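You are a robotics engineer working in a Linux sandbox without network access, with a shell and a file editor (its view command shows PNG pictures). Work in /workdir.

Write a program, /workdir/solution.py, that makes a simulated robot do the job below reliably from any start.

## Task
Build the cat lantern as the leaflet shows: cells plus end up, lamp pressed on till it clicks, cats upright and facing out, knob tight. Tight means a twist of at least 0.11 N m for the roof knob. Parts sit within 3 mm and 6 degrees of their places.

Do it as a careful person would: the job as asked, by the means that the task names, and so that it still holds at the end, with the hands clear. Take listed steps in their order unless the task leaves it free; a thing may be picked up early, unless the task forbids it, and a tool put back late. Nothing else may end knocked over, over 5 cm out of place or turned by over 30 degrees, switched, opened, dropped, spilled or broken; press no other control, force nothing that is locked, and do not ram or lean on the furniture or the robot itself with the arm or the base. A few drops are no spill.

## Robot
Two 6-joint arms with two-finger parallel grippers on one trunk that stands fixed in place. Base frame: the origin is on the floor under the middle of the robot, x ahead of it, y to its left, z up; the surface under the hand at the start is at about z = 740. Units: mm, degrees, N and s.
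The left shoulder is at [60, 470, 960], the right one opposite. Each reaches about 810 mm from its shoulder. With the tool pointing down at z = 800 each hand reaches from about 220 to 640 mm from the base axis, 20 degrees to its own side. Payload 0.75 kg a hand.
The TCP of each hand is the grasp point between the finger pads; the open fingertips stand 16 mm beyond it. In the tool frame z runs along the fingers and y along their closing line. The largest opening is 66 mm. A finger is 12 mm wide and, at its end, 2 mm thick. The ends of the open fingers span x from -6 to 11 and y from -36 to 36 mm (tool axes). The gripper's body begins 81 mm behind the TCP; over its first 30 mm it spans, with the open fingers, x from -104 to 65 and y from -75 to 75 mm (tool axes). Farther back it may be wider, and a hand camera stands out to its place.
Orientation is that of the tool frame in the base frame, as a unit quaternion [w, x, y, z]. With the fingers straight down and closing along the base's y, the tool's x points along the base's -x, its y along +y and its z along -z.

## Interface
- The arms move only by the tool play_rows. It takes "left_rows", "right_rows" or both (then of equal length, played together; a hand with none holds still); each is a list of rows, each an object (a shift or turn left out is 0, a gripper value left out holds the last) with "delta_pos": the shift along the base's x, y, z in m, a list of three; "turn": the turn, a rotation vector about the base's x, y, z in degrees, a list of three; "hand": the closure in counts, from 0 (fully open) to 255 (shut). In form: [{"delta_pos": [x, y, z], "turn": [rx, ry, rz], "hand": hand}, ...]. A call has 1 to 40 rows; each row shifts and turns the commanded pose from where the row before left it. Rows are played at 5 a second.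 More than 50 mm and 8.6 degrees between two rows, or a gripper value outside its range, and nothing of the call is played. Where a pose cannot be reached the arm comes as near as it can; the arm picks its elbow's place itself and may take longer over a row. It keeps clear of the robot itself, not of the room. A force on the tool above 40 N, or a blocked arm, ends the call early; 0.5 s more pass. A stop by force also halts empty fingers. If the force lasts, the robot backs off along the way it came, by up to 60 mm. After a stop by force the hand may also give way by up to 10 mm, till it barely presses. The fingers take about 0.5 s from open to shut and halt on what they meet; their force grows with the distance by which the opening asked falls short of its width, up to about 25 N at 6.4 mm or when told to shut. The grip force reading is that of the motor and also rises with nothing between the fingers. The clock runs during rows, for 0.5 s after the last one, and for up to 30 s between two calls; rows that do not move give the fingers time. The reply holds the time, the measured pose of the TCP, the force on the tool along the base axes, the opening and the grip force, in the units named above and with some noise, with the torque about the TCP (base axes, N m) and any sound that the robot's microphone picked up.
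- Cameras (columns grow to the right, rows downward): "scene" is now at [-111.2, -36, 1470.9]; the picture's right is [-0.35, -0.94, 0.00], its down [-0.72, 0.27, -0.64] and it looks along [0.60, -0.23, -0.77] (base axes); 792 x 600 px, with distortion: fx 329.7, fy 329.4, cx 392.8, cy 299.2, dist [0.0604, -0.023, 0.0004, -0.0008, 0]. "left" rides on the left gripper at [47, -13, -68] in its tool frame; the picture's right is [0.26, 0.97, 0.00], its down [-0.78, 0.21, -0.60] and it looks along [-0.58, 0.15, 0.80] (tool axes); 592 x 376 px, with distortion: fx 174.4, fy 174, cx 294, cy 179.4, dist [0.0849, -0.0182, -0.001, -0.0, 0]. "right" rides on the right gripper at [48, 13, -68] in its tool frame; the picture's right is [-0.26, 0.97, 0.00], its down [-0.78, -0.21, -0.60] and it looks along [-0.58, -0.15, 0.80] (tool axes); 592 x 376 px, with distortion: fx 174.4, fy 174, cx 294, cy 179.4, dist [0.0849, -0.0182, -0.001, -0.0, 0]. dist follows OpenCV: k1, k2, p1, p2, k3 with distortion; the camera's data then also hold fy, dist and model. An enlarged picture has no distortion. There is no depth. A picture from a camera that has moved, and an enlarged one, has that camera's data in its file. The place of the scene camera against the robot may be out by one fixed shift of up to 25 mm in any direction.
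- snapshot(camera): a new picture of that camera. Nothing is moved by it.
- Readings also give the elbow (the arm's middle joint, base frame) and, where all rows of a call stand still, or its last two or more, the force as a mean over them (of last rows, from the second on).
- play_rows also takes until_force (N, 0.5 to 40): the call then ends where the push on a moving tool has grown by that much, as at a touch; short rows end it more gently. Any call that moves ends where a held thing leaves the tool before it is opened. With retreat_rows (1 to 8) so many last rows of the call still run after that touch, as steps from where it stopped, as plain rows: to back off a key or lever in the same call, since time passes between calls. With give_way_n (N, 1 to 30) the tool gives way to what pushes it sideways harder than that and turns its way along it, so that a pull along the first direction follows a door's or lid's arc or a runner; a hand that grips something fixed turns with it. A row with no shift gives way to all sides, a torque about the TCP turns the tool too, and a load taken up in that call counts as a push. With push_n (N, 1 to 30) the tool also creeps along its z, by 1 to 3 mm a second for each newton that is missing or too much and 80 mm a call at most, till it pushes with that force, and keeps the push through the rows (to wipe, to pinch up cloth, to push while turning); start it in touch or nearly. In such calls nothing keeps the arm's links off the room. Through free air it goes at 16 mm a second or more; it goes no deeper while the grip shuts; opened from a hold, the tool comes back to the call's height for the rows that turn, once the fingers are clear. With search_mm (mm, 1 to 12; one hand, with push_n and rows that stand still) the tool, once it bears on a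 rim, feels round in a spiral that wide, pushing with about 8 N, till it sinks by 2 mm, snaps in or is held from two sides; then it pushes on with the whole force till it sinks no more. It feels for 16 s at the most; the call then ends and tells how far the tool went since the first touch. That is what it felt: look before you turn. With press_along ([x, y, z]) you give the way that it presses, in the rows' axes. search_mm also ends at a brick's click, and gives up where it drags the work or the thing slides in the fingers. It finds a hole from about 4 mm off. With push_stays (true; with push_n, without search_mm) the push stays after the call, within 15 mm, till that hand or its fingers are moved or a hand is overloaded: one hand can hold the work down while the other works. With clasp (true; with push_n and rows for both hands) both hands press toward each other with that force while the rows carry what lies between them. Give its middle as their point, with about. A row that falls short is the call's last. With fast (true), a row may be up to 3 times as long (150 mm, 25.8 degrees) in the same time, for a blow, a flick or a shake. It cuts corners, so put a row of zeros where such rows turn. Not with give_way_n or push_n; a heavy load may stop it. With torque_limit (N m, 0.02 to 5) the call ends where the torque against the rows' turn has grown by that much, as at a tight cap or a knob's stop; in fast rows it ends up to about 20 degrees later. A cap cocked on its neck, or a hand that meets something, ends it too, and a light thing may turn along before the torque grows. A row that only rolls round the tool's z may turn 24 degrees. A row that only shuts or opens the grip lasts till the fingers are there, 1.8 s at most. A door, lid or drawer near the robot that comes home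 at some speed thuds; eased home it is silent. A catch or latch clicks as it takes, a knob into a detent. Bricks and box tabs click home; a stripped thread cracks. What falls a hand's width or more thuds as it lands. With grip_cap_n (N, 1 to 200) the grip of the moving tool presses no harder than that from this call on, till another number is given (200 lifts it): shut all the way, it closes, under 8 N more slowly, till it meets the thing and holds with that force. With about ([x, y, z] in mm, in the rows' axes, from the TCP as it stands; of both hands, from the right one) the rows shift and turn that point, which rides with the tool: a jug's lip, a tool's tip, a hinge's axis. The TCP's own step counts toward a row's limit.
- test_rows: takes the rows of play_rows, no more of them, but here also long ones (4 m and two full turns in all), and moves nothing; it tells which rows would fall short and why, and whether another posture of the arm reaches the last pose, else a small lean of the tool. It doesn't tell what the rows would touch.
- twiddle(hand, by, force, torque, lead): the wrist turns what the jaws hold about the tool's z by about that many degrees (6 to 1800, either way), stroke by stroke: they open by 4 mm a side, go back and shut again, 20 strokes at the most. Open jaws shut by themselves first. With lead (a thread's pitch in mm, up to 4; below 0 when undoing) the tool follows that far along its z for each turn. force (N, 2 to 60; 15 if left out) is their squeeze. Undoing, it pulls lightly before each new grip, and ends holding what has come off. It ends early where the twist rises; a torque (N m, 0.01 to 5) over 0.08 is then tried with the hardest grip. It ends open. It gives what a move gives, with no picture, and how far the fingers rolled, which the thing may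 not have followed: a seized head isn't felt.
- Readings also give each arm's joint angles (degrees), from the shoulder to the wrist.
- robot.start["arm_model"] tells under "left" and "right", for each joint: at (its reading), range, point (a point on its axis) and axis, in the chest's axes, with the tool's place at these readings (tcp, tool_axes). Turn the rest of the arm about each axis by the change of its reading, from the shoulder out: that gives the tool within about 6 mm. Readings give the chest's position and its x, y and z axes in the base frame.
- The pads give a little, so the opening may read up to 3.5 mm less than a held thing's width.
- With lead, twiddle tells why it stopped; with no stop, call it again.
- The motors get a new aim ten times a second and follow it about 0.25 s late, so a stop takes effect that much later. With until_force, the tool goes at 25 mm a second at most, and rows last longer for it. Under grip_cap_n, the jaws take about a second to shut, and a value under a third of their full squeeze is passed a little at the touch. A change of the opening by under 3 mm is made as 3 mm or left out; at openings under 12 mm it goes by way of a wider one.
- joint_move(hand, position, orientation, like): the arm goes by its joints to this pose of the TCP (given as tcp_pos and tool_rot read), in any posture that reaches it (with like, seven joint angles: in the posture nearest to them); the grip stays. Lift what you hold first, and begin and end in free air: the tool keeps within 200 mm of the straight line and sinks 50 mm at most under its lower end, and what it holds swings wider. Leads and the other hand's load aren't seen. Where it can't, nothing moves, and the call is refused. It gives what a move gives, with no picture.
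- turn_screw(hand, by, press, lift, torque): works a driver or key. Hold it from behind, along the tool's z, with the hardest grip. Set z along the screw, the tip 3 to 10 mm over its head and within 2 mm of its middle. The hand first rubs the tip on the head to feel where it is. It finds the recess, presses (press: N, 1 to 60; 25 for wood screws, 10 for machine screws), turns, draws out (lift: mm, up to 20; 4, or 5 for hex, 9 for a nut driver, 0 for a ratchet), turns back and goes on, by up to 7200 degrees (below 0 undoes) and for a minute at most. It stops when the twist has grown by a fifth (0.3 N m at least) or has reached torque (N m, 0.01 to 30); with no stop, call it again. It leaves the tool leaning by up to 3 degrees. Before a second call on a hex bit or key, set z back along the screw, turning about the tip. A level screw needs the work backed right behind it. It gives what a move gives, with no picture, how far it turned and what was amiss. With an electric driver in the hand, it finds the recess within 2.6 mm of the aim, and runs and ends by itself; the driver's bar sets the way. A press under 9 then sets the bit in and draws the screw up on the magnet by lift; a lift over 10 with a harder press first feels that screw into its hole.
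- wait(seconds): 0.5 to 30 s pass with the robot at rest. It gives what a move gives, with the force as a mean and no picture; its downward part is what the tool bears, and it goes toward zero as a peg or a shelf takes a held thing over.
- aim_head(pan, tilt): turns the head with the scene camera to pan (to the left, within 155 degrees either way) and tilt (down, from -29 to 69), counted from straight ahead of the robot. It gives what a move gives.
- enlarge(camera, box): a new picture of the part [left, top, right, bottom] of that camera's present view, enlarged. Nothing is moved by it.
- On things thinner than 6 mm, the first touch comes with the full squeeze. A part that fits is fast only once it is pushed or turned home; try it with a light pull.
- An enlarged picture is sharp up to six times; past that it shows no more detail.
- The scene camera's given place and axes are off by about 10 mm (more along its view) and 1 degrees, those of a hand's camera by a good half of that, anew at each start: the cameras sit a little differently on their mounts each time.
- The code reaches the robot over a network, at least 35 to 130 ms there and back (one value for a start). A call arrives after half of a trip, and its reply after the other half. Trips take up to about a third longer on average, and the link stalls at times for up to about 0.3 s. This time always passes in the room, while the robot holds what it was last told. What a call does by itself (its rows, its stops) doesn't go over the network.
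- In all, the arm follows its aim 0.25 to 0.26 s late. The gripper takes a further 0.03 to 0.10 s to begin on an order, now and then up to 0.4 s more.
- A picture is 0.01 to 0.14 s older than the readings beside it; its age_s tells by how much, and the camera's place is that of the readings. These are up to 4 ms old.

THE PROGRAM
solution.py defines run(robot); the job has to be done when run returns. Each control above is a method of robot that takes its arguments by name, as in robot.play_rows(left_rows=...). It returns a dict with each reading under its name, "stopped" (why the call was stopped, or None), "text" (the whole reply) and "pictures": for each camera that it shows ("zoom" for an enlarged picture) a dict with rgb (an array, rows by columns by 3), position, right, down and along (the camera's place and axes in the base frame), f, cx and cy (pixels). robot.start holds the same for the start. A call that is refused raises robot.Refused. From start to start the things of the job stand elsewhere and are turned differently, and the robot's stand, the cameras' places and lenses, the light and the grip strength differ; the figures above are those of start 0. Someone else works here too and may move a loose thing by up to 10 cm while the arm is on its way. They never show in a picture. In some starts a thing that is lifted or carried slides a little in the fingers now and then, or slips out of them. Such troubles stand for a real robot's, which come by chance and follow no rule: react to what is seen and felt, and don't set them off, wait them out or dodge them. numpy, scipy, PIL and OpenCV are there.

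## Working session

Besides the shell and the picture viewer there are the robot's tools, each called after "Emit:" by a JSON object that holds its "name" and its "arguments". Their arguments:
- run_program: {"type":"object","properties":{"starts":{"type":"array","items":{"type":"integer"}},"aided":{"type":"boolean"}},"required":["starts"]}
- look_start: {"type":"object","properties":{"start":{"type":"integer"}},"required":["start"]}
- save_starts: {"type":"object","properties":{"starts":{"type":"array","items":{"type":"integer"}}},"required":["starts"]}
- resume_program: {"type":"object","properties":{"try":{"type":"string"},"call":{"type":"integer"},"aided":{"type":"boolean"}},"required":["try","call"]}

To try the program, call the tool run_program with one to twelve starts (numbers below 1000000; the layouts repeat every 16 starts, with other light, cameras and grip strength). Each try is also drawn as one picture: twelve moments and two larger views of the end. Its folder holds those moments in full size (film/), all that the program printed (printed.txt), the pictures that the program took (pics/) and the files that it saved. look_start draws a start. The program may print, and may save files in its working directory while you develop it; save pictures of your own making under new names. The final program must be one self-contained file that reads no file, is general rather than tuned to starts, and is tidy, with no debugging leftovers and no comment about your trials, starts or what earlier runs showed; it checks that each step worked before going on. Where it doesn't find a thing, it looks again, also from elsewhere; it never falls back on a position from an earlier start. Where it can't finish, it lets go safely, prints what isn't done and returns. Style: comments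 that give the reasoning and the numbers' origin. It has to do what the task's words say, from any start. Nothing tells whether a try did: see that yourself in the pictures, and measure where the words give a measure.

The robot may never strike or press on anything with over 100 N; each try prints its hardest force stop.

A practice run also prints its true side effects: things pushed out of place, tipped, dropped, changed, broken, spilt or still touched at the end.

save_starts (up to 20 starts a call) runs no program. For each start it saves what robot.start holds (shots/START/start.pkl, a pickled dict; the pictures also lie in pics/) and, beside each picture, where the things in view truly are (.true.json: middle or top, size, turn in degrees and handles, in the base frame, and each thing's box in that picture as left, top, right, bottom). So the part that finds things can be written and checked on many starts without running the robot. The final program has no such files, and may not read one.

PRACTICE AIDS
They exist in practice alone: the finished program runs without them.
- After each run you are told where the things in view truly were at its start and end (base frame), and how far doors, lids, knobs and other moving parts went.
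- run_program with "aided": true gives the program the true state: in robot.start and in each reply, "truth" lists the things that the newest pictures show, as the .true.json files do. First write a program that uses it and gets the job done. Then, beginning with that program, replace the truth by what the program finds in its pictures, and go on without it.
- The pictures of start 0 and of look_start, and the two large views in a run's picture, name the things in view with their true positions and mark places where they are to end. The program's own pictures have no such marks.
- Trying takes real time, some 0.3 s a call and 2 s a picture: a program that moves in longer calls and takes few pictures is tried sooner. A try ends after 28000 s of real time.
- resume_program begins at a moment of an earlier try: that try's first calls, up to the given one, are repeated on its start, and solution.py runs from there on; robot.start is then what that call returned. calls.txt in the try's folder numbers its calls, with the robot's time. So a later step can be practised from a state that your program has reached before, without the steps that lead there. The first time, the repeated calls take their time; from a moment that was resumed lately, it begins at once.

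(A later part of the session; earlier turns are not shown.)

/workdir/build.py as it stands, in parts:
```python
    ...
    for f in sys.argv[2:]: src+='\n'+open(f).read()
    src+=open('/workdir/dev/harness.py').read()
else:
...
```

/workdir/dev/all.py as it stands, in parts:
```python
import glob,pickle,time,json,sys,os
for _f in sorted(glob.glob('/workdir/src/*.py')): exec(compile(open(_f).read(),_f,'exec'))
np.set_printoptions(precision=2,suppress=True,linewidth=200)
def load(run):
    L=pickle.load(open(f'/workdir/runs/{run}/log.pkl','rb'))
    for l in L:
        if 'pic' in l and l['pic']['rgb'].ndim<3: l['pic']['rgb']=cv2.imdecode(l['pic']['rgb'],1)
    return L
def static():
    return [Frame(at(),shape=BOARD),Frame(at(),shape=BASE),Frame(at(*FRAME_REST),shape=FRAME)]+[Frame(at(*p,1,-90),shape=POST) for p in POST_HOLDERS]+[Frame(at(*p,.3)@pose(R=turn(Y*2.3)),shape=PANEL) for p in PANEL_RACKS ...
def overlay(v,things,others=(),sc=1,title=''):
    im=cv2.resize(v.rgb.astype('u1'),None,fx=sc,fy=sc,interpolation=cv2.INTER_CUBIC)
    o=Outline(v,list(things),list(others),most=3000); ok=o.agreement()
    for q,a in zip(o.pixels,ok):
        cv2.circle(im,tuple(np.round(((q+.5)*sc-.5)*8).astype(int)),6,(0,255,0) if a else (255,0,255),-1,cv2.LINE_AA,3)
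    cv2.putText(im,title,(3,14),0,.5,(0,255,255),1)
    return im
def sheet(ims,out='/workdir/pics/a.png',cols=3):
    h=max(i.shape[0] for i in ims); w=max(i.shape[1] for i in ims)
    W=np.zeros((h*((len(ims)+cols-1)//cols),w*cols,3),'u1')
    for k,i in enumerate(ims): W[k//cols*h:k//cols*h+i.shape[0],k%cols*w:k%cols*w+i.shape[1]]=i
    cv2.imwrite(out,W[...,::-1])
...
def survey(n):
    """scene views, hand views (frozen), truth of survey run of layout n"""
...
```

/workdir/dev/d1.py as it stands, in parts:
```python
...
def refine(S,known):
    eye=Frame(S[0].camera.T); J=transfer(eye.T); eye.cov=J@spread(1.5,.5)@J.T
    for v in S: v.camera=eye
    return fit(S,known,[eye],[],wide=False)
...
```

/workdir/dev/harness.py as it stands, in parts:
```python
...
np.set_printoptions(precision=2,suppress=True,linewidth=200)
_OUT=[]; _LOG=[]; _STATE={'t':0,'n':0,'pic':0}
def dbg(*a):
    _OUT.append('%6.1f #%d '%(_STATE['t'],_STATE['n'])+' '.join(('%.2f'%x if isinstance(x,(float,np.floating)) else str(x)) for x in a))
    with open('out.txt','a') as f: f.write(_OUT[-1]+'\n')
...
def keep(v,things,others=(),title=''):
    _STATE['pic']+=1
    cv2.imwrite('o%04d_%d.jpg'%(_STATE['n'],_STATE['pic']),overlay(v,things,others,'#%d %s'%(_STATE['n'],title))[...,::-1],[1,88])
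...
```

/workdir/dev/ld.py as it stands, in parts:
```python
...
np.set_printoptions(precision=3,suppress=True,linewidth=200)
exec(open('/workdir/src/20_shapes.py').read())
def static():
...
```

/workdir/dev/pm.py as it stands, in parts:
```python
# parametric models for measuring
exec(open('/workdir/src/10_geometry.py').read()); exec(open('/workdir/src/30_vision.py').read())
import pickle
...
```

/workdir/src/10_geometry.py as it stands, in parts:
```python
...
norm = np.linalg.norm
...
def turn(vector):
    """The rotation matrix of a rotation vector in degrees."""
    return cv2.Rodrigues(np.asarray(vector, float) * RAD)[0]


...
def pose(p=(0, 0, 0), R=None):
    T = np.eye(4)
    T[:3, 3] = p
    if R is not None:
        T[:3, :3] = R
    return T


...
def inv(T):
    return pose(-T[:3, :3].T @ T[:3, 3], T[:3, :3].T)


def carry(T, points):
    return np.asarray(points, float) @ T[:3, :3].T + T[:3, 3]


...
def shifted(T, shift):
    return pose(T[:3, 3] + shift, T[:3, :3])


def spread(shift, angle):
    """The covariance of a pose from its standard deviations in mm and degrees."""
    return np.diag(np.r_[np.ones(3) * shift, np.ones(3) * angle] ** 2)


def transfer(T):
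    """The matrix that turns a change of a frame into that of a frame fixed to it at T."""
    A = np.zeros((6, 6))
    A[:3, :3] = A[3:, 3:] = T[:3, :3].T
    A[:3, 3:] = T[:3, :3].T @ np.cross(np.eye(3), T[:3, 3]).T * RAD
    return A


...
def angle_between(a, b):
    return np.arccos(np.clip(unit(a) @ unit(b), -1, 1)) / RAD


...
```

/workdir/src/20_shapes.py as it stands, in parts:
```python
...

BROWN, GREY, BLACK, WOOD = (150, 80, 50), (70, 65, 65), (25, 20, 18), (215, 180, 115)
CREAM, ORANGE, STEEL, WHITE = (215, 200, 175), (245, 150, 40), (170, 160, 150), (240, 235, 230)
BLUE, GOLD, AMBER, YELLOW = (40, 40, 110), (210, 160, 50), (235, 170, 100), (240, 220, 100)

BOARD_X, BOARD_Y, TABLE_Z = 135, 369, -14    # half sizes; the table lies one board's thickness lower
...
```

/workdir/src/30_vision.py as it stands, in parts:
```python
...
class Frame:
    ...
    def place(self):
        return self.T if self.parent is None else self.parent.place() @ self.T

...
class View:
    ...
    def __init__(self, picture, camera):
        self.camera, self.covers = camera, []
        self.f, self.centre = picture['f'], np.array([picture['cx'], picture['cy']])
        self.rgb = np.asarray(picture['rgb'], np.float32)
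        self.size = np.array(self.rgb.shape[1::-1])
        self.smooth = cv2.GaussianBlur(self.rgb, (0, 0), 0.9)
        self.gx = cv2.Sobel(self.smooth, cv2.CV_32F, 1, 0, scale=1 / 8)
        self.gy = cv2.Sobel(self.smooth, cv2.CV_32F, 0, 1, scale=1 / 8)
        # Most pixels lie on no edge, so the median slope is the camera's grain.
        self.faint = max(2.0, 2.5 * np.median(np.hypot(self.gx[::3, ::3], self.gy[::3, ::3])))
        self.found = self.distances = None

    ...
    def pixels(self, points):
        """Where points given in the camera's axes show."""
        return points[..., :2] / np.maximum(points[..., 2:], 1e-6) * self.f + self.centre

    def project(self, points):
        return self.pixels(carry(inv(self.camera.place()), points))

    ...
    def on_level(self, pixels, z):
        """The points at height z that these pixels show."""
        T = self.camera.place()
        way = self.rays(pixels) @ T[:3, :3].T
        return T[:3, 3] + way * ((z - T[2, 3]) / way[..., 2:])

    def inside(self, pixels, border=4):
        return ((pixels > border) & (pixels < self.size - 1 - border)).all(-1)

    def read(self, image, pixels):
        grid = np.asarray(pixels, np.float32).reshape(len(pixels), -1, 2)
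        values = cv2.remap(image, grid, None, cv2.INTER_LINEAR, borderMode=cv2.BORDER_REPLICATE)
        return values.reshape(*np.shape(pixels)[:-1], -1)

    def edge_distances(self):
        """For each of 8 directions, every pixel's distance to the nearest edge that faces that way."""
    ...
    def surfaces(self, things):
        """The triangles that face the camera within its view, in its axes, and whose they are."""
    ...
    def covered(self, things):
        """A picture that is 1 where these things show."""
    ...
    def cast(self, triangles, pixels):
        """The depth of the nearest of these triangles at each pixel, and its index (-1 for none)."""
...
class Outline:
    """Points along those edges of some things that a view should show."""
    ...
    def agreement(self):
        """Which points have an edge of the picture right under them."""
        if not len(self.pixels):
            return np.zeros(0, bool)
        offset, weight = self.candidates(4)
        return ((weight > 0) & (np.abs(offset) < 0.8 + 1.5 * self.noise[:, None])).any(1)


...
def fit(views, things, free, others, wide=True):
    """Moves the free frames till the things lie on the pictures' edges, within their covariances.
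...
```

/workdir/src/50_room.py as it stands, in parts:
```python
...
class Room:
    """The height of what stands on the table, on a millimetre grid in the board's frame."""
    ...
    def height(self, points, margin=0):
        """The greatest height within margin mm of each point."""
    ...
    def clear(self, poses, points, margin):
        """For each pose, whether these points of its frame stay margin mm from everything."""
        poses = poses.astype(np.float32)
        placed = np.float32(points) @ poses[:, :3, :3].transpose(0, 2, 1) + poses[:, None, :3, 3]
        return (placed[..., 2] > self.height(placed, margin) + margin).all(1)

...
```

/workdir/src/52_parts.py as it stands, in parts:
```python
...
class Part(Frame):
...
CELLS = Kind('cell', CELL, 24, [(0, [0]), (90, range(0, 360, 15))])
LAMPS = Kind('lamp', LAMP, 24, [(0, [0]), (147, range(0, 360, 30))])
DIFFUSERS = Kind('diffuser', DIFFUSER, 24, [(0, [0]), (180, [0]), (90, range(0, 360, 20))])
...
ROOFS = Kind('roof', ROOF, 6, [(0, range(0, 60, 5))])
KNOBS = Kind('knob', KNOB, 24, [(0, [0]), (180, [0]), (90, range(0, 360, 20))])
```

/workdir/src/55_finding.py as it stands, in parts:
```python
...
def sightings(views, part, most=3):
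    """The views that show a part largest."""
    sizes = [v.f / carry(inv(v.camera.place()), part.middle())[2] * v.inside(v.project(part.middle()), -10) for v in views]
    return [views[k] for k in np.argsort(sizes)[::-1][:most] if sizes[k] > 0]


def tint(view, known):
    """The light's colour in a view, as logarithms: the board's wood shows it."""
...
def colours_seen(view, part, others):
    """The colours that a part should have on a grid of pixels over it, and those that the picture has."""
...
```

View /workdir/pics/a.png

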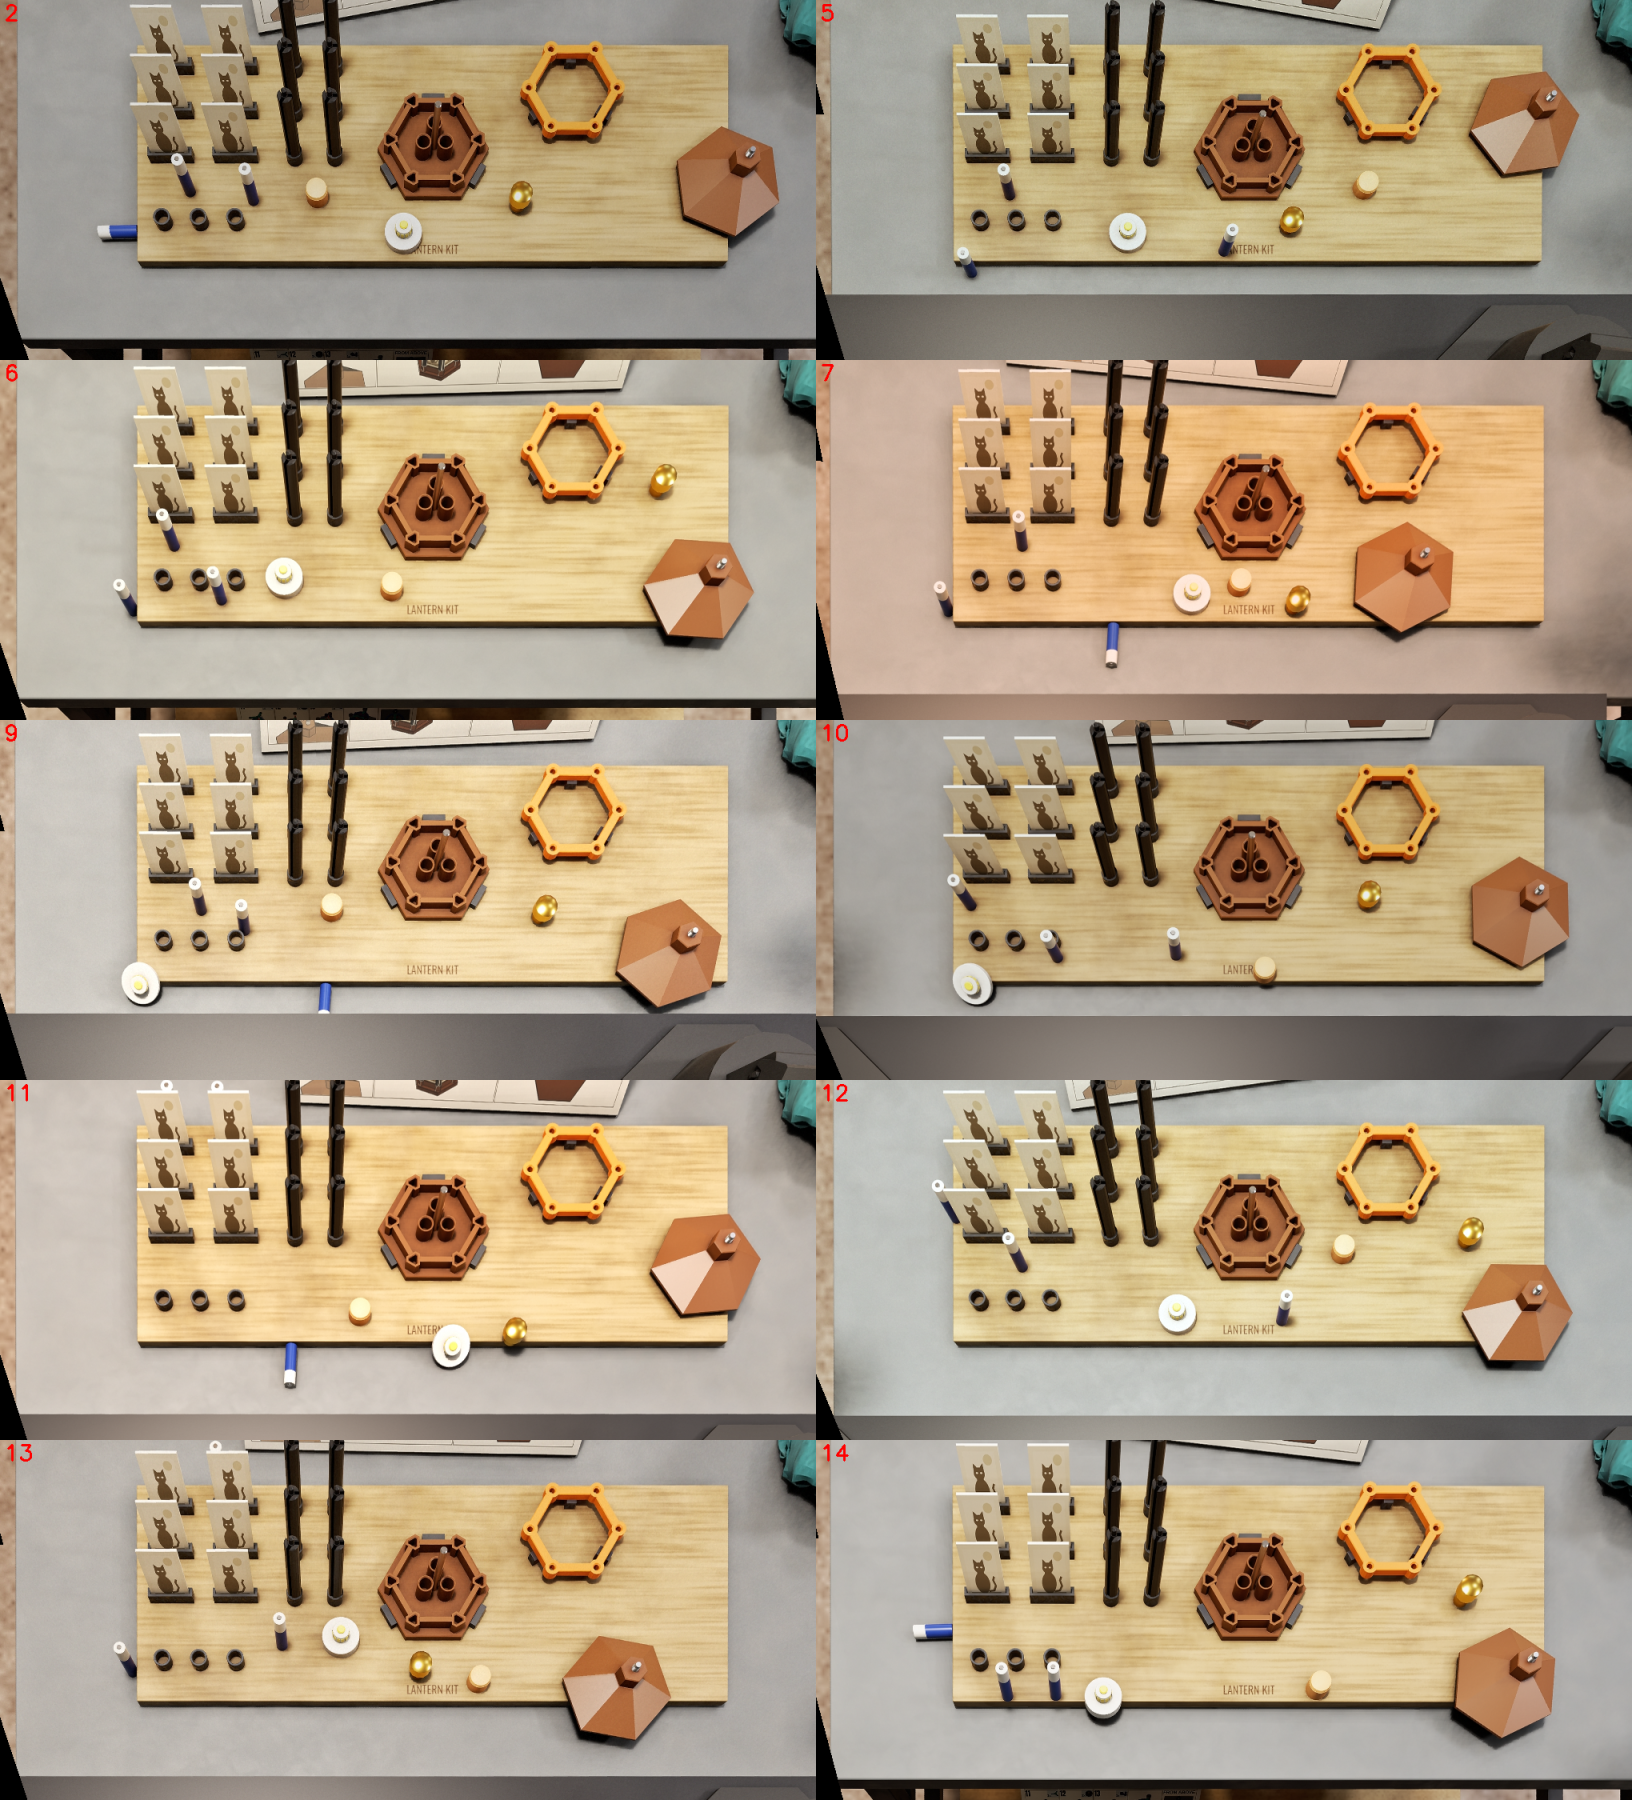

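```bash
cd /workdir/dev && cat > e1.py <<'E'
from all import *
from d1 import refine
K={k.name:k for k in (ROOFS,LAMPS,CELLS,KNOBS,DIFFUSERS)}
names={BROWN:'brown',WHITE:'white',BLUE:'blue',GOLD:'gold',AMBER:'amber',YELLOW:'yellow',STEEL:'steel',ORANGE:'orange',BLACK:'black',CREAM:'cream',WOOD:'wood',GREY:'grey'}
R={}
def feat(c): return np.c_[c.mean(1),c[:,0]-c[:,1],c[:,1]-c[:,2]]
for n in range(16):
    S,H,tr,L=survey(n); known=static(); refine(S,known)
    lab=pickle.load(open('lab%d.pkl'%n,'rb'))
    ps=[Part(K[k],T) for k,T,a in lab if a>.7 and T[0,3]<0 and T[2,2]>-.5 and not(k=='cell' and abs(T[1,3])<200 and T[0,3]>-60) and not(k=='knob' and n in(5,6))]
    ps+=[Part(FRAMES,known[2].T),Part(POSTS,known[3].T),Part(PANELS,known[9].T)]
    others=[k for i,k in enumerate(known) if i not in(2,3,9)]+ps
    for tag,V in(('S',S),('H',H)):
        for v in V: v.t=tint(v,known)
        for p in ps:
            for v in sightings(V,p,1):
                e,s=colours_seen(v,p,others)
                f=feat(np.log(s+12)-v.t)
                for c in set(map(tuple,e.astype(int))):
                    m=(e==c).all(1)
                    if m.sum()>8: R.setdefault((p.kind.name,names[c],tag),[]).append(f[m])
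    print(n,[np.round(v.t,2).tolist() for v in (S[1],S[5],H[0],H[2])])
for k in sorted(R):
    a=np.concatenate(R[k]); med=np.array([np.median(x,0) for x in R[k]])
    print(k,len(med),'p10',np.percentile(a,10,0),'p50',np.median(a,0),'p90',np.percentile(a,90,0),'| med range',med.min(0),med.max(0))
for c,nm in names.items(): print(nm,feat(np.log(np.array([c])+12.)))
pickle.dump(R,open('cols.pkl','wb'))
E
python e1.py
```

```text
0 [[0.09, 0.16, 0.34], [0.06, 0.11, 0.25], [0.08, 0.17, 0.39], [0.03, 0.13, 0.33]]
1 [[0.05, 0.09, 0.21], [0.03, 0.07, 0.14], [0.07, 0.11, 0.27], [0.16, 0.18, 0.25]]
2 [[-0.1, -0.05, 0.07], [-0.14, -0.1, -0.02], [0.16, 0.24, 0.43], [0.06, 0.08, 0.19]]
3 [[0.12, 0.15, 0.27], [0.07, 0.08, 0.14], [0.16, 0.23, 0.4], [0.08, 0.11, 0.23]]
4 [[0.06, 0.1, 0.2], [0.03, 0.05, 0.11], [0.04, 0.11, 0.32], [-0.0, 0.03, 0.14]]
5 [[-0.06, 0.02, 0.14], [-0.09, -0.02, 0.06], [0.06, 0.15, 0.33], [0.01, 0.03, 0.13]]
6 [[0.08, 0.14, 0.26], [0.05, 0.1, 0.18], [0.05, 0.11, 0.33], [0.01, 0.06, 0.23]]
7 [[0.08, 0.03, 0.07], [0.08, 0.03, 0.07], [0.16, 0.33, 0.56], [-0.15, -0.1, 0.03]]
8 [[0.07, 0.12, 0.25], [0.03, 0.07, 0.15], [0.14, 0.2, 0.38], [-0.04, 0.0, 0.14]]
9 [[0.1, 0.16, 0.34], [0.08, 0.12, 0.26], [0.03, 0.11, 0.36], [0.05, 0.11, 0.31]]
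10 [[-0.04, 0.02, 0.14], [-0.08, -0.04, 0.04], [0.14, 0.19, 0.35], [-0.05, 0.01, 0.14]]
11 [[0.13, 0.16, 0.28], [0.11, 0.14, 0.23], [0.08, 0.19, 0.44], [-0.06, 0.01, 0.18]]
12 [[0.05, 0.14, 0.31], [0.02, 0.1, 0.22], [0.09, 0.14, 0.34], [0.13, 0.22, 0.39]]
13 [[0.03, 0.08, 0.23], [0.0, 0.04, 0.15], [0.16, 0.21, 0.41], [-0.02, 0.03, 0.2]]
14 [[0.04, 0.1, 0.26], [0.02, 0.08, 0.21], [0.16, 0.29, 0.53], [0.08, 0.21, 0.43]]
15 [[0.08, 0.13, 0.23], [0.03, 0.06, 0.11], [0.06, 0.15, 0.34], [0.0, 0.03, 0.17]]
('cell', 'blue', 'H') 31 p10 [ 3.75 -0.12 -0.46] p50 [4.14 0.26 0.07] p90 [4.78 0.36 0.42] | med range [ 3.53 -0.21 -0.55] [4.72 0.4  0.39]
('cell', 'blue', 'S') 29 p10 [ 3.72 -0.25 -0.58] p50 [ 4.12  0.2  -0.17] p90 [4.83 0.3  0.22] | med range [ 3.81 -0.24 -0.56] [4.81 0.3  0.09]
('cell', 'steel', 'H') 17 p10 [5.09 0.06 0.15] p50 [5.27 0.08 0.19] p90 [5.41 0.1  0.24] | med range [5.04 0.06 0.14] [5.41 0.11 0.24]
('cell', 'steel', 'S') 24 p10 [5.06 0.06 0.11] p50 [5.21 0.08 0.15] p90 [5.34 0.11 0.19] | med range [4.62 0.06 0.1 ] [5.36 0.11 0.2 ]
('cell', 'white', 'H') 27 p10 [4.79 0.05 0.15] p50 [5.32 0.08 0.22] p90 [5.47 0.23 0.43] | med range [ 4.74 -0.09 -0.29] [5.46 0.24 0.46]
('cell', 'white', 'S') 30 p10 [4.83 0.03 0.08] p50 [5.31 0.07 0.15] p90 [5.5  0.2  0.34] | med range [ 4.64 -0.23 -0.51] [5.5  0.16 0.3 ]
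('diffuser', 'amber', 'H') 10 p10 [4.59 0.07 0.29] p50 [5.23 0.13 0.37] p90 [5.37 0.48 0.81] | med range [4.7  0.06 0.26] [5.36 0.45 0.78]
('diffuser', 'amber', 'S') 13 p10 [4.35 0.07 0.26] p50 [5.33 0.12 0.32] p90 [5.38 0.56 0.85] | med range [5.13 0.04 0.26] [5.39 0.18 0.37]
('knob', 'gold', 'H') 7 p10 [4.23 0.13 0.5 ] p50 [4.63 0.36 1.1 ] p90 [5.2 0.5 1.4] | med range [4.35 0.32 1.04] [4.72 0.46 1.23]
('knob', 'gold', 'S') 10 p10 [4.32 0.1  0.42] p50 [4.65 0.34 1.04] p90 [5.3  0.48 1.55] | med range [4.6  0.31 0.98] [4.68 0.37 1.09]
('lamp', 'white', 'H') 8 p10 [5.   0.06 0.16] p50 [5.38 0.08 0.21] p90 [5.46 0.16 0.37] | med range [5.   0.06 0.15] [5.46 0.15 0.24]
('lamp', 'white', 'S') 9 p10 [4.94 0.04 0.1 ] p50 [5.44 0.06 0.14] p90 [5.49 0.14 0.32] | med range [5.44 0.04 0.09] [5.49 0.07 0.16]
('lamp', 'yellow', 'H') 6 p10 [5.16 0.08 0.4 ] p50 [5.23 0.1  0.52] p90 [5.35 0.15 0.69] | med range [5.17 0.08 0.45] [5.34 0.15 0.68]
('lamp', 'yellow', 'S') 9 p10 [5.19 0.05 0.36] p50 [5.33 0.07 0.46] p90 [5.37 0.1  0.68] | med range [5.27 0.05 0.38] [5.39 0.08 0.61]
('panel', 'cream', 'H') 15 p10 [4.66 0.08 0.19] p50 [4.98 0.22 0.48] p90 [5.39 0.29 0.53] | med range [4.7  0.2  0.41] [5.03 0.27 0.52]
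('panel', 'cream', 'S') 16 p10 [4.16 0.14 0.27] p50 [5.08 0.17 0.34] p90 [5.15 0.35 0.59] | med range [5.05 0.16 0.3 ] [5.1  0.18 0.36]
('post', 'black', 'H') 15 p10 [3.06 0.12 0.2 ] p50 [3.98 0.31 0.44] p90 [4.68 0.42 0.68] | med range [3.25 0.23 0.37] [4.23 0.34 0.52]
('post', 'black', 'S') 16 p10 [2.77 0.14 0.16] p50 [3.57 0.33 0.52] p90 [4.28 0.4  0.65] | med range [3.46 0.25 0.36] [3.81 0.36 0.57]
('roof', 'brown', 'H') 12 p10 [4.15 0.36 0.38] p50 [4.58 0.55 0.67] p90 [4.81 0.63 0.78] | med range [4.39 0.51 0.63] [4.69 0.58 0.73]
('roof', 'brown', 'S') 12 p10 [4.62 0.19 0.24] p50 [4.74 0.47 0.53] p90 [5.17 0.54 0.67] | med range [4.67 0.42 0.47] [4.81 0.53 0.67]
('top frame', 'orange', 'H') 3 p10 [4.13 0.19 0.65] p50 [5.04 0.29 0.75] p90 [5.12 0.86 1.36] | med range [4.83 0.29 0.69] [5.07 0.3  0.77]
('top frame', 'orange', 'S') 16 p10 [4.1  0.24 0.68] p50 [5.04 0.31 0.84] p90 [5.12 0.91 1.48] | med range [5.   0.25 0.64] [5.12 0.35 0.93]
brown [[4.58 0.57 0.39]]
white [[5.51 0.02 0.02]]
blue [[ 4.24  0.   -0.85]]
gold [[4.89 0.26 1.02]]
amber [[5.14 0.31 0.49]]
yellow [[5.23 0.08 0.73]]
steel [[5.15 0.06 0.06]]
orange [[4.86 0.46 1.14]]
black [[3.49 0.15 0.06]]
cream [[5.34 0.07 0.13]]
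wood [[5.18 0.17 0.41]]
grey [[4.36 0.06 0.  ]]
```

```bash
cd /workdir && python - <<'E'
import re
p='src/20_shapes.py'; s=open(p).read()
s=s.replace("""BROWN, GREY, BLACK, WOOD = (150, 80, 50), (70, 65, 65), (25, 20, 18), (215, 180, 115)
CREAM, ORANGE, STEEL, WHITE = (215, 200, 175), (245, 150, 40), (170, 160, 150), (240, 235, 230)
BLUE, GOLD, AMBER, YELLOW = (40, 40, 110), (210, 160, 50), (235, 170, 100), (240, 220, 100)
""","""BROWN, GREY, BLACK, WOOD = (165, 100, 58), (70, 65, 65), (42, 29, 18), (227, 200, 148)
CREAM, ORANGE, STEEL, WHITE = (188, 159, 120), (235, 180, 85), (195, 190, 185), (215, 210, 202)
BLUE, GOLD, AMBER, YELLOW = (58, 55, 70), (190, 135, 45), (225, 190, 140), (228, 220, 148)
""")
open(p,'w').write(s)
p='src/52_parts.py'; s=open(p).read()
s=s.replace("[(0, [0]), (147, range(0, 360, 30))]","[(0, [0]), (148, range(0, 360, 30))]")
open(p,'w').write(s)
E
cat > src/55_finding.py <<'E'
# ---------------------------------------------------------------- finding loose parts
# Edges that no known thing explains mark the spots.  There each way that a part can lie is
# tried against the edges, and the best guesses are fitted and checked for their colours.

SEARCHED = (-250, 205, -480, 540)     # the table's near part, from its edge to the leaflet: x, x, y, y
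# How far light and shade move a colour: its brightness, red against green and green against
# blue, as logarithms.  The cells' glossy blue mirrors the wood, and the diffuser glows.
SHADING = {BLUE: (0.5, 0.3, 0.33), WHITE: (0.3, 0.08, 0.12), AMBER: (0.35, 0.2, 0.25), GOLD: (0.25, 0.1, 0.18),
           BROWN: (0.25, 0.1, 0.14), YELLOW: (0.3, 0.1, 0.2), CREAM: (0.3, 0.08, 0.13), BLACK: (0.5, 0.15, 0.2),
           ORANGE: (0.3, 0.15, 0.2)}


def doubt_at(part, shift, angle):
    """A part's covariance from deviations along and about the board's axes, at the part's middle."""
    J = transfer(inv(pose(part.middle())) @ part.place())
    return J @ spread(shift, angle) @ J.T


def sightings(views, part, most=3):
    """The views that show a part largest."""
    sizes = [v.f / carry(inv(v.camera.place()), part.middle())[2] * v.inside(v.project(part.middle()), -10) for v in views]
    return [views[k] for k in np.argsort(sizes)[::-1][:most] if sizes[k] > 0]


def hues(rgb):
    level = np.log(np.asarray(rgb, float) + 12)
    return np.stack([level.mean(-1), level[..., 0] - level[..., 1], level[..., 1] - level[..., 2]], -1)


def shown(view, spots, thing, others):
    """Which of these pixels show the thing, and the colours that it has there."""
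    triangles, owners = view.surfaces([thing] + [t for t in others if t is not thing] + view.covers)
    owners = np.r_[owners, [[-1, 0]]][view.cast(triangles, spots)[1]]
    mine = owners[:, 0] == 0
    return spots[mine], thing.shape.colours[owners[mine, 1]]


def note_light(view, board, others):
    """Notes the colour of a view's light, which the board's wood shows."""
    spots = np.stack(np.meshgrid(np.arange(8, view.size[0], 16), np.arange(8, view.size[1], 16)), -1).reshape(-1, 2)
    spots, colours = shown(view, spots, board, others)
    spots = spots[(colours == WOOD).all(1)]
    if len(spots) >= 20:
        view.light = hues(np.percentile(view.read(view.smooth, spots), 60, axis=0)) - hues(WOOD)
    return view


def colour_match(views, part, others):
    """How well the pictures have the part's colours where it should show: 0 to 1."""
    misses = {}
    for view in views:
        corners = view.project(carry(part.place(), part.points[::5]))
        spots = np.stack(np.meshgrid(*np.linspace(corners.min(0), corners.max(0), 22).T), -1).reshape(-1, 2)
        spots, colours = shown(view, spots[view.inside(spots)], part, others)
        for colour, leeway in SHADING.items():
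            mine = spots[(colours == colour).all(1)]
            if len(mine) > 5:
                miss = (np.median(hues(view.read(view.smooth, mine)), 0) - view.light - hues(colour)) / leeway
                misses.setdefault(colour, []).append(miss @ miss)
    return np.exp(-np.mean([np.median(m) for m in misses.values()]) / 12) if misses else 0


def stray_spots(view, known):
    """Pixels round which a view has many edges that the known things do not explain."""
    view.edge_distances()
    explained = cv2.dilate(view.covered(view.covers), np.ones((9, 9), np.uint8))
    for spot in np.round(Outline(view, known, [], most=20000).pixels).astype(int):
        cv2.circle(explained, tuple(spot.tolist()), 4, 1, -1)
    v, u = np.nonzero(view.found & (explained == 0))
    slope = norm(np.hypot(view.gx[v, u], view.gy[v, u]), axis=1)
    ground = view.on_level(np.c_[u, v], 10)
    mm = carry(inv(view.camera.place()), ground)[:, 2] / view.f
    x0, x1, y0, y1 = SEARCHED
    length = np.histogram2d(ground[:, 0], ground[:, 1], [np.arange(x0, x1, 3), np.arange(y0, y1, 3)],
                            weights=np.clip(mm, 0, 1.5) * slope / (slope + 8 * view.faint))[0]
    length = cv2.GaussianBlur(length.astype(np.float32), (0, 0), 2.7) * 46
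    i, j = np.nonzero((length == cv2.dilate(length, np.ones((7, 7)))) & (length > 5))
    best = np.argsort(-length[i, j])[:30]
    return view.project(np.c_[x0 + 3 * i + 1.5, y0 + 3 * j + 1.5, np.full(len(i), 10)][best])


def guesses(kind, view, spot):
    """The ways that a part of this kind can lie under a pixel: level, or leaning on the board's edge."""
    near = 8 + kind.shape.radius / 2
    for R in kind.rests:
        turned = (kind.points - kind.shape.middle) @ R.T
        for level, lean in ((0, 0), (TABLE_Z, 0), (TABLE_Z, 16), (TABLE_Z, 34)):
            middle = view.on_level(spot, level - turned[:, 2].min())
            beyond = np.abs(middle[:2]) - [BOARD_X, BOARD_Y]
            if lean:
                sides = np.flatnonzero((np.abs(beyond) < near) & (beyond.max() < near) & (R[2, 2] > 0.9))
                tilts = [turn(np.cross(Z, np.eye(3)[k] * np.sign(middle[k])) * lean) for k in sides]
            else:
                tilts = [np.eye(3)] if (beyond.max() > -5 if level else beyond.max() < near) else []
            for tilt in tilts:
                middle = view.on_level(spot, level - (turned @ tilt[2]).min())
                part = Part(kind, pose(middle, tilt @ R) @ pose(-kind.shape.middle))
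                part.cov = doubt_at(part, (2, 2, 2 if lean else 0.3), (6, 6, 6) if lean else (0.7, 0.7, 6))
                yield part


def slid_to_edges(part, view):
    """Slides a guess over the table to where its outline fits best; returns how much that stands out."""
    outline = Outline(view, [part], [], most=45, whole=True)
    if len(outline.pixels) < 12:
        return 0
    middle = part.middle()
    scale = view.f / carry(inv(view.camera.place()), middle)[2]
    step = max(1, round(1.1 * scale))
    reach = int(min(0.7 * part.shape.radius + 4, 26) * scale / step)
    offsets = np.arange(-reach, reach + 1) * step
    way = np.round(np.arctan2(outline.normal[:, 1], outline.normal[:, 0]) * 8 / np.pi).astype(int) % 8
    u, v = (np.clip(outline.pixels[:, k, None].astype(int) + offsets, 0, view.size[k] - 1) for k in (0, 1))
    near = view.edge_distances()[way[:, None, None], v[:, :, None], u[:, None]] / max(1.3, 1.1 * scale)
    score = (1 / (1 + near * near)).mean(0)
    i, j = np.unravel_index(score.argmax(), score.shape)
    part.T = shifted(part.T, view.on_level(view.project(middle) + offsets[[j, i]], middle[2]) - middle)
    return score.max() - score.mean()


def sunk(part, room, depth):
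    """Whether a tenth of the part lies deeper than this inside other things."""
    points = carry(part.place(), part.points)
    return (points[:, 2] < room.height(points) - depth).mean() > 0.1


def identify(wanted, searched, views, known):
    """Finds parts of the wanted kinds in the searched views; the other views help to check them."""
    room = Room(known)
    spots = [(view, spot) for view in searched for spot in stray_spots(view, known)]
    rated = []
    for kind in dict.fromkeys(wanted):
        slid = [(slid_to_edges(part, view), part, view) for view, spot in spots for part in guesses(kind, view, spot)]
        tried = []
        for _, part, view in sorted(slid, key=lambda guess: -guess[0])[:300]:
            first = np.r_[part.middle(), 15 * part.T[:3, 2]]
            if any(norm(first - other) < 3 for other in tried) or sunk(part, room, 5):
                continue
            if colour_match([view], part, known) < 0.4:
                continue
            tried.append(first)
            best = [view] + sightings([v for v in views if v is not view], part, 2)
            agree, count, _ = fit(best, [part], [part], known)
            # Few edge points may agree by chance, so they count for less.
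            rating = agree * count / (count + 40) * colour_match(best, part, known) * (not sunk(part, room, 2.5))
            #dbg part.note=(agree,count,colour_match(best, part, known))
            rated.append((rating, part))
            if len(tried) >= 8 + 4 * wanted.count(kind):
                break
    found, wanted = [], list(wanted)
    for rating, part in sorted(rated, key=lambda guess: -guess[0]):
        #dbg part.rating=rating; ALL.append(part)
        if rating > 0.3 and part.kind in wanted and not (found and sunk(part, Room(found), 2)):
            found.append(part)
            wanted.remove(part.kind)
    return found
E
python - <<'E'
p='/workdir/src/30_vision.py'; s=open(p).read()
s=s.replace("self.camera, self.covers = camera, []","self.camera, self.covers, self.light = camera, [], np.zeros(3)")
open(p,'w').write(s)
p='/workdir/dev/all.py'; s=open(p).read()
s=s.replace("exec(compile(open(_f).read(),_f,'exec'))","exec(compile(re.sub(r'(?m)^(\\s*)#dbg ',r'\\1',open(_f).read()),_f,'exec'))")
s=s.replace("import glob,pickle,time,json,sys,os","import glob,pickle,time,json,sys,os,re\nALL=[]\ndef dbg(*a): pass\ndef keep(*a): pass")
open(p,'w').write(s)
p='/workdir/dev/harness.py'; s=open(p).read()
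s=s.replace("_OUT=[];","ALL=[]; _OUT=[];")
open(p,'w').write(s)
E
cd dev; cat > d2.py <<'E'
from all import *
from d1 import refine
def label(n):
    S,H,tr,L=survey(n); known=static(); t=time.time(); ALL.clear()
    refine(S,known); refine(S,known)
    for v in S+H: note_light(v,known[0],known)
    want=[ROOFS,LAMPS,CELLS,CELLS,CELLS,KNOBS,DIFFUSERS]
    f=identify(want,S,S+H,known)
    for v in H[2:]:
        miss=list(want)
        for p in f: miss.remove(p.kind)
        if not miss: break
        g=identify(miss,[v],S+H,known+f)
        for p in g: p.late=1
        f+=g
    print(n,'%.0fs'%(time.time()-t),len(f),' | '.join('%s%s %.2f %s t%.0f'%(p.kind.name[:4],'*'*hasattr(p,'late'),p.rating,np.round(p.middle()).astype(int),angle_between(p.T[:3,2],Z)) for p in sorted(f,key=lambda p:p.kind.name)))
    rest=[p for p in ALL if all(norm(p.middle()-q.middle())>8 or p.kind!=q.kind or angle_between(p.T[:3,2],q.T[:3,2])>20 for q in f)]
    rest.sort(key=lambda p:-p.rating)
    print('    next:',' | '.join('%s %.2f(%.2f/%d/%.2f) %s t%.0f'%(p.kind.name[:4],p.rating,*p.note,np.round(p.middle()).astype(int),angle_between(p.T[:3,2],Z)) for p in rest[:3]),flush=True)
    return [(p.kind.name,p.T,p.rating) for p in f]
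if __name__=='__main__':
    for n in map(int,sys.argv[1:]): pickle.dump(label(n),open('lab%d.pkl'%n,'wb'))
E
export OMP_NUM_THREADS=1; (python d2.py 0 1 2 3 4 5 6 7 > d1a.txt 2>&1 &  python d2.py 8 9 10 11 12 13 14 15 > d1b.txt 2>&1; wait); cat d1a.txt d1b.txt | sed 's/  */ /g'
```

```text
0 31s 7 cell 0.62 [-52 307 25] t0 | cell 0.57 [-128 338 25] t0 | cell 0.55 [ 21 277 25] t1 | diff 0.69 [-92 28 9] t1 | knob 0.72 [ -31 -131 13] t1 | lamp 0.63 [-142 253 9] t40 | roof 0.78 [-119 -290 29] t0
 next: knob 0.40(0.49/227/0.96) [ -26 -133 13] t90 | knob 0.38(0.47/228/0.96) [ -26 -133 13] t90 | knob 0.38(0.44/393/0.95) [ -26 -133 13] t180
1 31s 7 cell 0.70 [-32 214 25] t0 | cell 0.68 [-55 280 25] t0 | cell 0.59 [-132 396 -7] t90 | diff 0.47 [-40 420 -5] t179 | knob 0.55 [-146 121 -1] t11 | lamp 0.74 [-85 185 10] t1 | roof 0.70 [-121 -161 28] t0
 next: diff 0.45(0.72/178/0.75) [-37 421 -5] t1 | lamp 0.42(0.49/339/0.95) [-92 183 12] t149 | lamp 0.41(0.48/400/0.94) [-92 183 12] t148
2 35s 7 cell 0.68 [-48 303 25] t0 | cell 0.68 [-60 224 25] t0 | cell 0.62 [-94 396 -7] t89 | diff 0.72 [-56 144 9] t1 | knob 0.65 [ -66 -106 13] t1 | lamp 0.67 [-104 37 10] t0 | roof 0.69 [ -44 -363 30] t0
 next: diff 0.52(0.68/176/0.93) [166 163 13] t90 | diff 0.45(0.52/387/0.96) [-59 144 9] t179 | knob 0.42(0.52/202/0.98) [ -60 -108 13] t90
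3 31s 7 cell 0.69 [-37 270 25] t0 | cell 0.63 [-105 344 25] t0 | cell 0.57 [-162 362 -7] t90 | diff 0.64 [-194 -91 -1] t89 | knob 0.51 [-75 122 14] t1 | lamp 0.69 [-146 33 6] t27 | roof 0.73 [-106 -301 29] t0
 next: lamp 0.59(0.68/333/0.97) [-140 33 -3] t148 | lamp 0.57(0.65/358/0.97) [-140 33 -3] t148 | lamp 0.57(0.65/361/0.97) [-140 34 -3] t148
4 40s 6 cell 0.68 [-112 190 25] t0 | cell 0.66 [-60 305 25] t0 | cell 0.31 [198 162 -7] t90 | diff 0.75 [-101 270 9] t1 | lamp 0.72 [-141 5 6] t35 | roof 0.68 [ -45 -333 29] t0
 next: lamp 0.64(0.76/266/0.97) [-135 5 -2] t148 | lamp 0.60(0.71/268/0.97) [-135 5 -2] t147 | lamp 0.55(0.65/254/0.97) [-136 4 -2] t148
5 37s 7 cell 0.58 [-52 299 25] t0 | cell 0.49 [-143 350 11] t0 | cell* 0.52 [-123 31 25] t1 | diff 0.74 [ -45 -144 9] t1 | knob 0.57 [-93 -49 13] t1 | lamp 0.75 [-104 152 11] t1 | roof 0.61 [ 31 -340 29] t0
 next: diff 0.49(0.61/203/0.97) [ -50 -140 13] t89 | lamp 0.46(0.56/258/0.95) [-108 153 12] t148 | lamp 0.39(0.48/235/0.95) [-109 151 12] t148
6 35s 7 cell 0.62 [-113 378 11] t0 | cell 0.61 [-109 264 25] t0 | cell 0.56 [-42 323 25] t0 | diff 0.70 [-97 52 9] t0 | knob 0.65 [ 28 -279 13] t0 | lamp 0.76 [-85 185 10] t1 | roof 0.76 [-101 -327 28] t0
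 next: cell 0.49(0.58/262/0.96) [-123 373 25] t1 | lamp 0.46(0.53/336/0.97) [-92 183 12] t148 | knob 0.45(0.64/134/0.91) [ 35 -283 13] t90
7 35s 7 cell 0.65 [-41 283 25] t0 | cell 0.59 [-161 171 -7] t90 | cell 0.58 [-114 378 11] t0 | diff 0.59 [-92 14 8] t0 | knob 0.64 [-117 -55 13] t0 | lamp 0.60 [-104 73 10] t0 | roof 0.61 [ -86 -189 28] t0
 next: lamp 0.36(0.44/251/0.94) [-112 74 12] t148 | diff 0.36(0.52/273/0.79) [-38 281 13] t90 | diff 0.35(0.52/190/0.83) [-178 172 -1] t90
8 42s 6 cell 0.65 [-66 314 25] t0 | cell 0.61 [-41 398 -7] t89 | cell 0.56 [-160 17 -7] t90 | diff 0.73 [ -92 -195 9] t1 | knob 0.71 [ -84 -260 13] t0 | lamp 0.71 [-100 213 11] t0
 next: diff 0.51(0.59/393/0.96) [ -94 -194 9] t179 | lamp 0.37(0.43/337/0.96) [-106 209 12] t148 | diff 0.36(0.53/145/0.87) [227 216 -1] t91
9 37s 7 cell 0.68 [-72 235 25] t0 | cell 0.65 [-47 289 25] t0 | cell* 0.57 [-162 135 -7] t90 | diff 0.69 [-48 127 9] t1 | knob 0.70 [ -55 -133 13] t1 | lamp 0.59 [-142 364 8] t35 | roof 0.71 [-105 -289 29] t0
 next: lamp 0.54(0.66/250/0.95) [-136 364 -2] t147 | lamp 0.50(0.61/248/0.95) [-136 364 -2] t147 | lamp 0.48(0.59/249/0.95) [-137 366 -2] t148
10 32s 7 cell 0.68 [-41 347 25] t0 | cell 0.68 [-106 239 25] t0 | cell 0.63 [-103 91 25] t0 | diff 0.40 [ 33 147 13] t90 | knob 0.69 [ -37 -146 13] t1 | lamp 0.66 [-143 344 7] t35 | roof 0.66 [ -55 -334 29] t0
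 next: lamp 0.61(0.73/249/0.98) [-137 344 -2] t147 | lamp 0.47(0.56/245/0.97) [-137 345 -2] t148 | knob 0.43(0.50/396/0.95) [ -32 -148 13] t179
11 39s 7 cell 0.49 [-161 179 -7] t90 | cell* 0.53 [133 262 25] t0 | cell* 0.32 [-161 176 7] t90 | diff 0.65 [-103 92 8] t0 | knob 0.69 [-132 -97 13] t0 | lamp 0.71 [-144 -22 6] t31 | roof 0.67 [ -45 -336 28] t0
 next: lamp 0.52(0.60/371/0.96) [-139 -23 -2] t148 | lamp 0.52(0.60/377/0.96) [-139 -22 -2] t148 | lamp 0.45(0.53/363/0.96) [-139 -22 -2] t148
12 32s 7 cell 0.62 [-43 283 25] t0 | cell 0.59 [-109 -41 25] t0 | cell 0.56 [ 19 365 25] t0 | diff 0.71 [ -26 -116 9] t1 | knob 0.69 [ -11 -270 13] t0 | lamp 0.68 [-104 89 10] t1 | roof 0.79 [-105 -331 29] t0
 next: diff 0.48(0.56/360/0.96) [ -29 -115 9] t179 | diff 0.46(0.59/167/0.95) [ -32 -114 13] t89 | lamp 0.39(0.46/282/0.97) [-111 89 12] t148
13 34s 7 cell 0.68 [-66 188 25] t0 | cell 0.68 [-91 379 11] t0 | cell 0.41 [205 149 -7] t90 | diff 0.49 [-110 -56 9] t0 | knob 0.44 [-99 18 13] t0 | lamp 0.78 [-59 115 10] t1 | roof 0.75 [-124 -225 29] t0
 next: cell 0.46(0.55/305/0.95) [-100 374 25] t0 | lamp 0.40(0.45/362/0.97) [-66 114 12] t148 | cell 0.39(0.47/205/0.98) [-82 384 -7] t90
14 33s 7 cell 0.66 [-128 241 25] t0 | cell 0.60 [-43 395 -7] t89 | cell 0.52 [-54 391 7] t91 | diff 0.59 [-120 -84 8] t0 | knob 0.64 [ -9 -263 14] t0 | lamp 0.72 [-134 182 11] t1 | roof 0.66 [-118 -313 29] t0
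 next: cell 0.52(0.66/223/0.92) [-129 301 25] t0 | diff 0.46(0.62/208/0.89) [229 170 -1] t89 | diff 0.43(0.60/141/0.91) [ 181 -140 -1] t90
15 31s 7 cell 0.68 [-78 174 25] t0 | cell 0.66 [-72 91 25] t0 | cell 0.64 [-33 324 25] t0 | diff 0.70 [ -17 -119 9] t1 | knob 0.51 [-111 19 13] t0 | lamp 0.61 [-121 -81 10] t1 | roof 0.68 [-110 -383 24] t13
 next: diff 0.48(0.62/161/0.96) [ -23 -117 13] t89 | cell 0.47(0.59/213/0.94) [-69 177 7] t89 | cell 0.46(0.58/212/0.94) [-69 177 7] t89
```

```bash
cd /workdir/dev; cat > d3.py <<'E'
from all import *
from d1 import refine
ims=[]
for n,kind,pos in((8,ROOFS,(-100,-390)),(4,KNOBS,(-230,-90)),(10,DIFFUSERS,(-124,-19)),(13,KNOBS,(-99,18)),(1,KNOBS,(-146,121)),(1,DIFFUSERS,(-40,420))):
    S,H,tr,L=survey(n); known=static(); refine(S,known); refine(S,known)
    for v in S+H: note_light(v,known[0],known)
    sp=[(v,s) for v in S for s in stray_spots(v,known) if norm(v.on_level(s,10)[:2]-pos)<kind.shape.radius+10]
    print(n,kind.name,[np.round(v.on_level(s,10)[:2]) for v,s in sp])
    c=sorted([(slid_to_edges(p,v),p,v) for v,s in sp for p in guesses(kind,v,s)],key=lambda x:-x[0])
    for k,(sc,p,v) in enumerate(c[:3]):
        m=p.middle(); cm=colour_match([v],p,known); su=sunk(p,Room(known),5)
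        best=[v]+sightings([w for w in S+H if w is not v],p,2)
        r=fit(best,[p],[p],known); print('  %.2f'%sc,m,'t%.0f'%angle_between(p.T[:3,2],Z),'col %.2f'%cm,su,'%.2f %d'%r[:2],p.middle(),[round(Outline(w,[p],known).agreement().mean(),2) for w in best])
        if k==0:
            for w in (best+best)[:3]:
                im=overlay(w,[p],known,sc=2); c0=w.project(p.middle())*2; r=int(1.5*kind.shape.radius*w.f/carry(inv(w.camera.place()),p.middle())[2]*2)
                ims.append(cv2.resize(cv2.getRectSubPix(im,(2*r,2*r),tuple(map(float,c0))),(260,260)))
sheet(ims,cols=6)
E
python d3.py
```

```text
8 roof [array([ -78., -415.]), array([-120., -325.]), array([-162., -364.]), array([ -45., -337.]), array([ -78., -415.]), array([-102., -325.]), array([ -48., -340.])]
  0.39 [-102.4  -387.48   28.  ] t3 col 0.96 False 0.27 919 [-100.06 -387.58   27.36] [np.float64(0.36), np.float64(0.28), np.float64(0.29)]
  0.38 [ -94.93 -395.94   14.  ] t1 col 0.96 True 0.24 655 [ -92.73 -396.44   14.09] [np.float64(0.31), np.float64(0.3), np.float64(0.16)]
  0.37 [ -94.93 -394.78   14.  ] t2 col 0.96 True 0.26 657 [ -92.35 -396.31   13.64] [np.float64(0.35), np.float64(0.26), np.float64(0.22)]
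4 knob [array([-228.,  -85.])]
  0.28 [-219.86  -86.39   -0.6 ] t89 col 0.91 False 0.31 203 [-220.58  -86.37   -0.58] [np.float64(0.4), np.float64(0.26)]
  0.28 [-221.91  -85.2    -0.6 ] t0 col 0.91 False 0.35 131 [-220.42  -85.34   -0.61] [np.float64(0.34), np.float64(0.29)]
  0.27 [-221.9   -86.12   -0.6 ] t90 col 0.90 False 0.35 197 [-221.75  -85.59   -0.42] [np.float64(0.43), np.float64(0.28)]
10 diffuser []
13 knob [array([-123.,   14.]), array([-90.,  14.])]
  0.57 [-100.62   17.65   13.4 ] t0 col 0.88 False 0.57 181 [-99.11  17.75  12.72] [np.float64(0.79), np.float64(0.53), np.float64(0.77)]
  0.34 [-91.61  16.7   13.4 ] t90 col 0.68 False 0.25 250 [-90.61  16.39  13.42] [np.float64(0.37), np.float64(0.15), np.float64(0.18)]
  0.34 [-100.62   17.65   13.4 ] t90 col 0.85 False 0.34 314 [-101.36   17.75   13.45] [np.float64(0.67), np.float64(0.16), np.float64(0.43)]
1 knob [array([-164.,  122.]), array([-140.,  122.])]
  0.61 [-146.63  121.32    1.42] t11 col 0.96 False 0.84 135 [-145.64  121.17   -0.72] [np.float64(0.91), np.float64(0.83), np.float64(0.62)]
  0.59 [-144.83  120.33    2.25] t12 col 0.97 False 0.84 128 [-145.45  121.25   -0.85] [np.float64(0.87), np.float64(0.81), np.float64(0.67)]
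  0.56 [-146.39  120.89   -0.6 ] t1 col 0.94 False 0.61 135 [-146.64  121.07   -0.69] [np.float64(0.66), np.float64(0.61), np.float64(0.0)]
1 diffuser [array([-50., 416.]), array([-50., 412.])]
  0.69 [-37.48 420.33  -5.1 ] t1 col 0.74 False 0.72 178 [-37.31 420.94  -5.11] [np.float64(0.86), np.float64(0.86), np.float64(0.36)]
  0.66 [-39.99 419.84  -5.1 ] t179 col 0.74 False 0.70 343 [-39.97 419.7   -5.  ] [np.float64(0.79), np.float64(0.82), np.float64(0.64)]
  0.65 [-40.07 418.73  -5.1 ] t179 col 0.76 False 0.72 342 [-39.97 419.7   -5.  ] [np.float64(0.82), np.float64(0.8), np.float64(0.64)]
```

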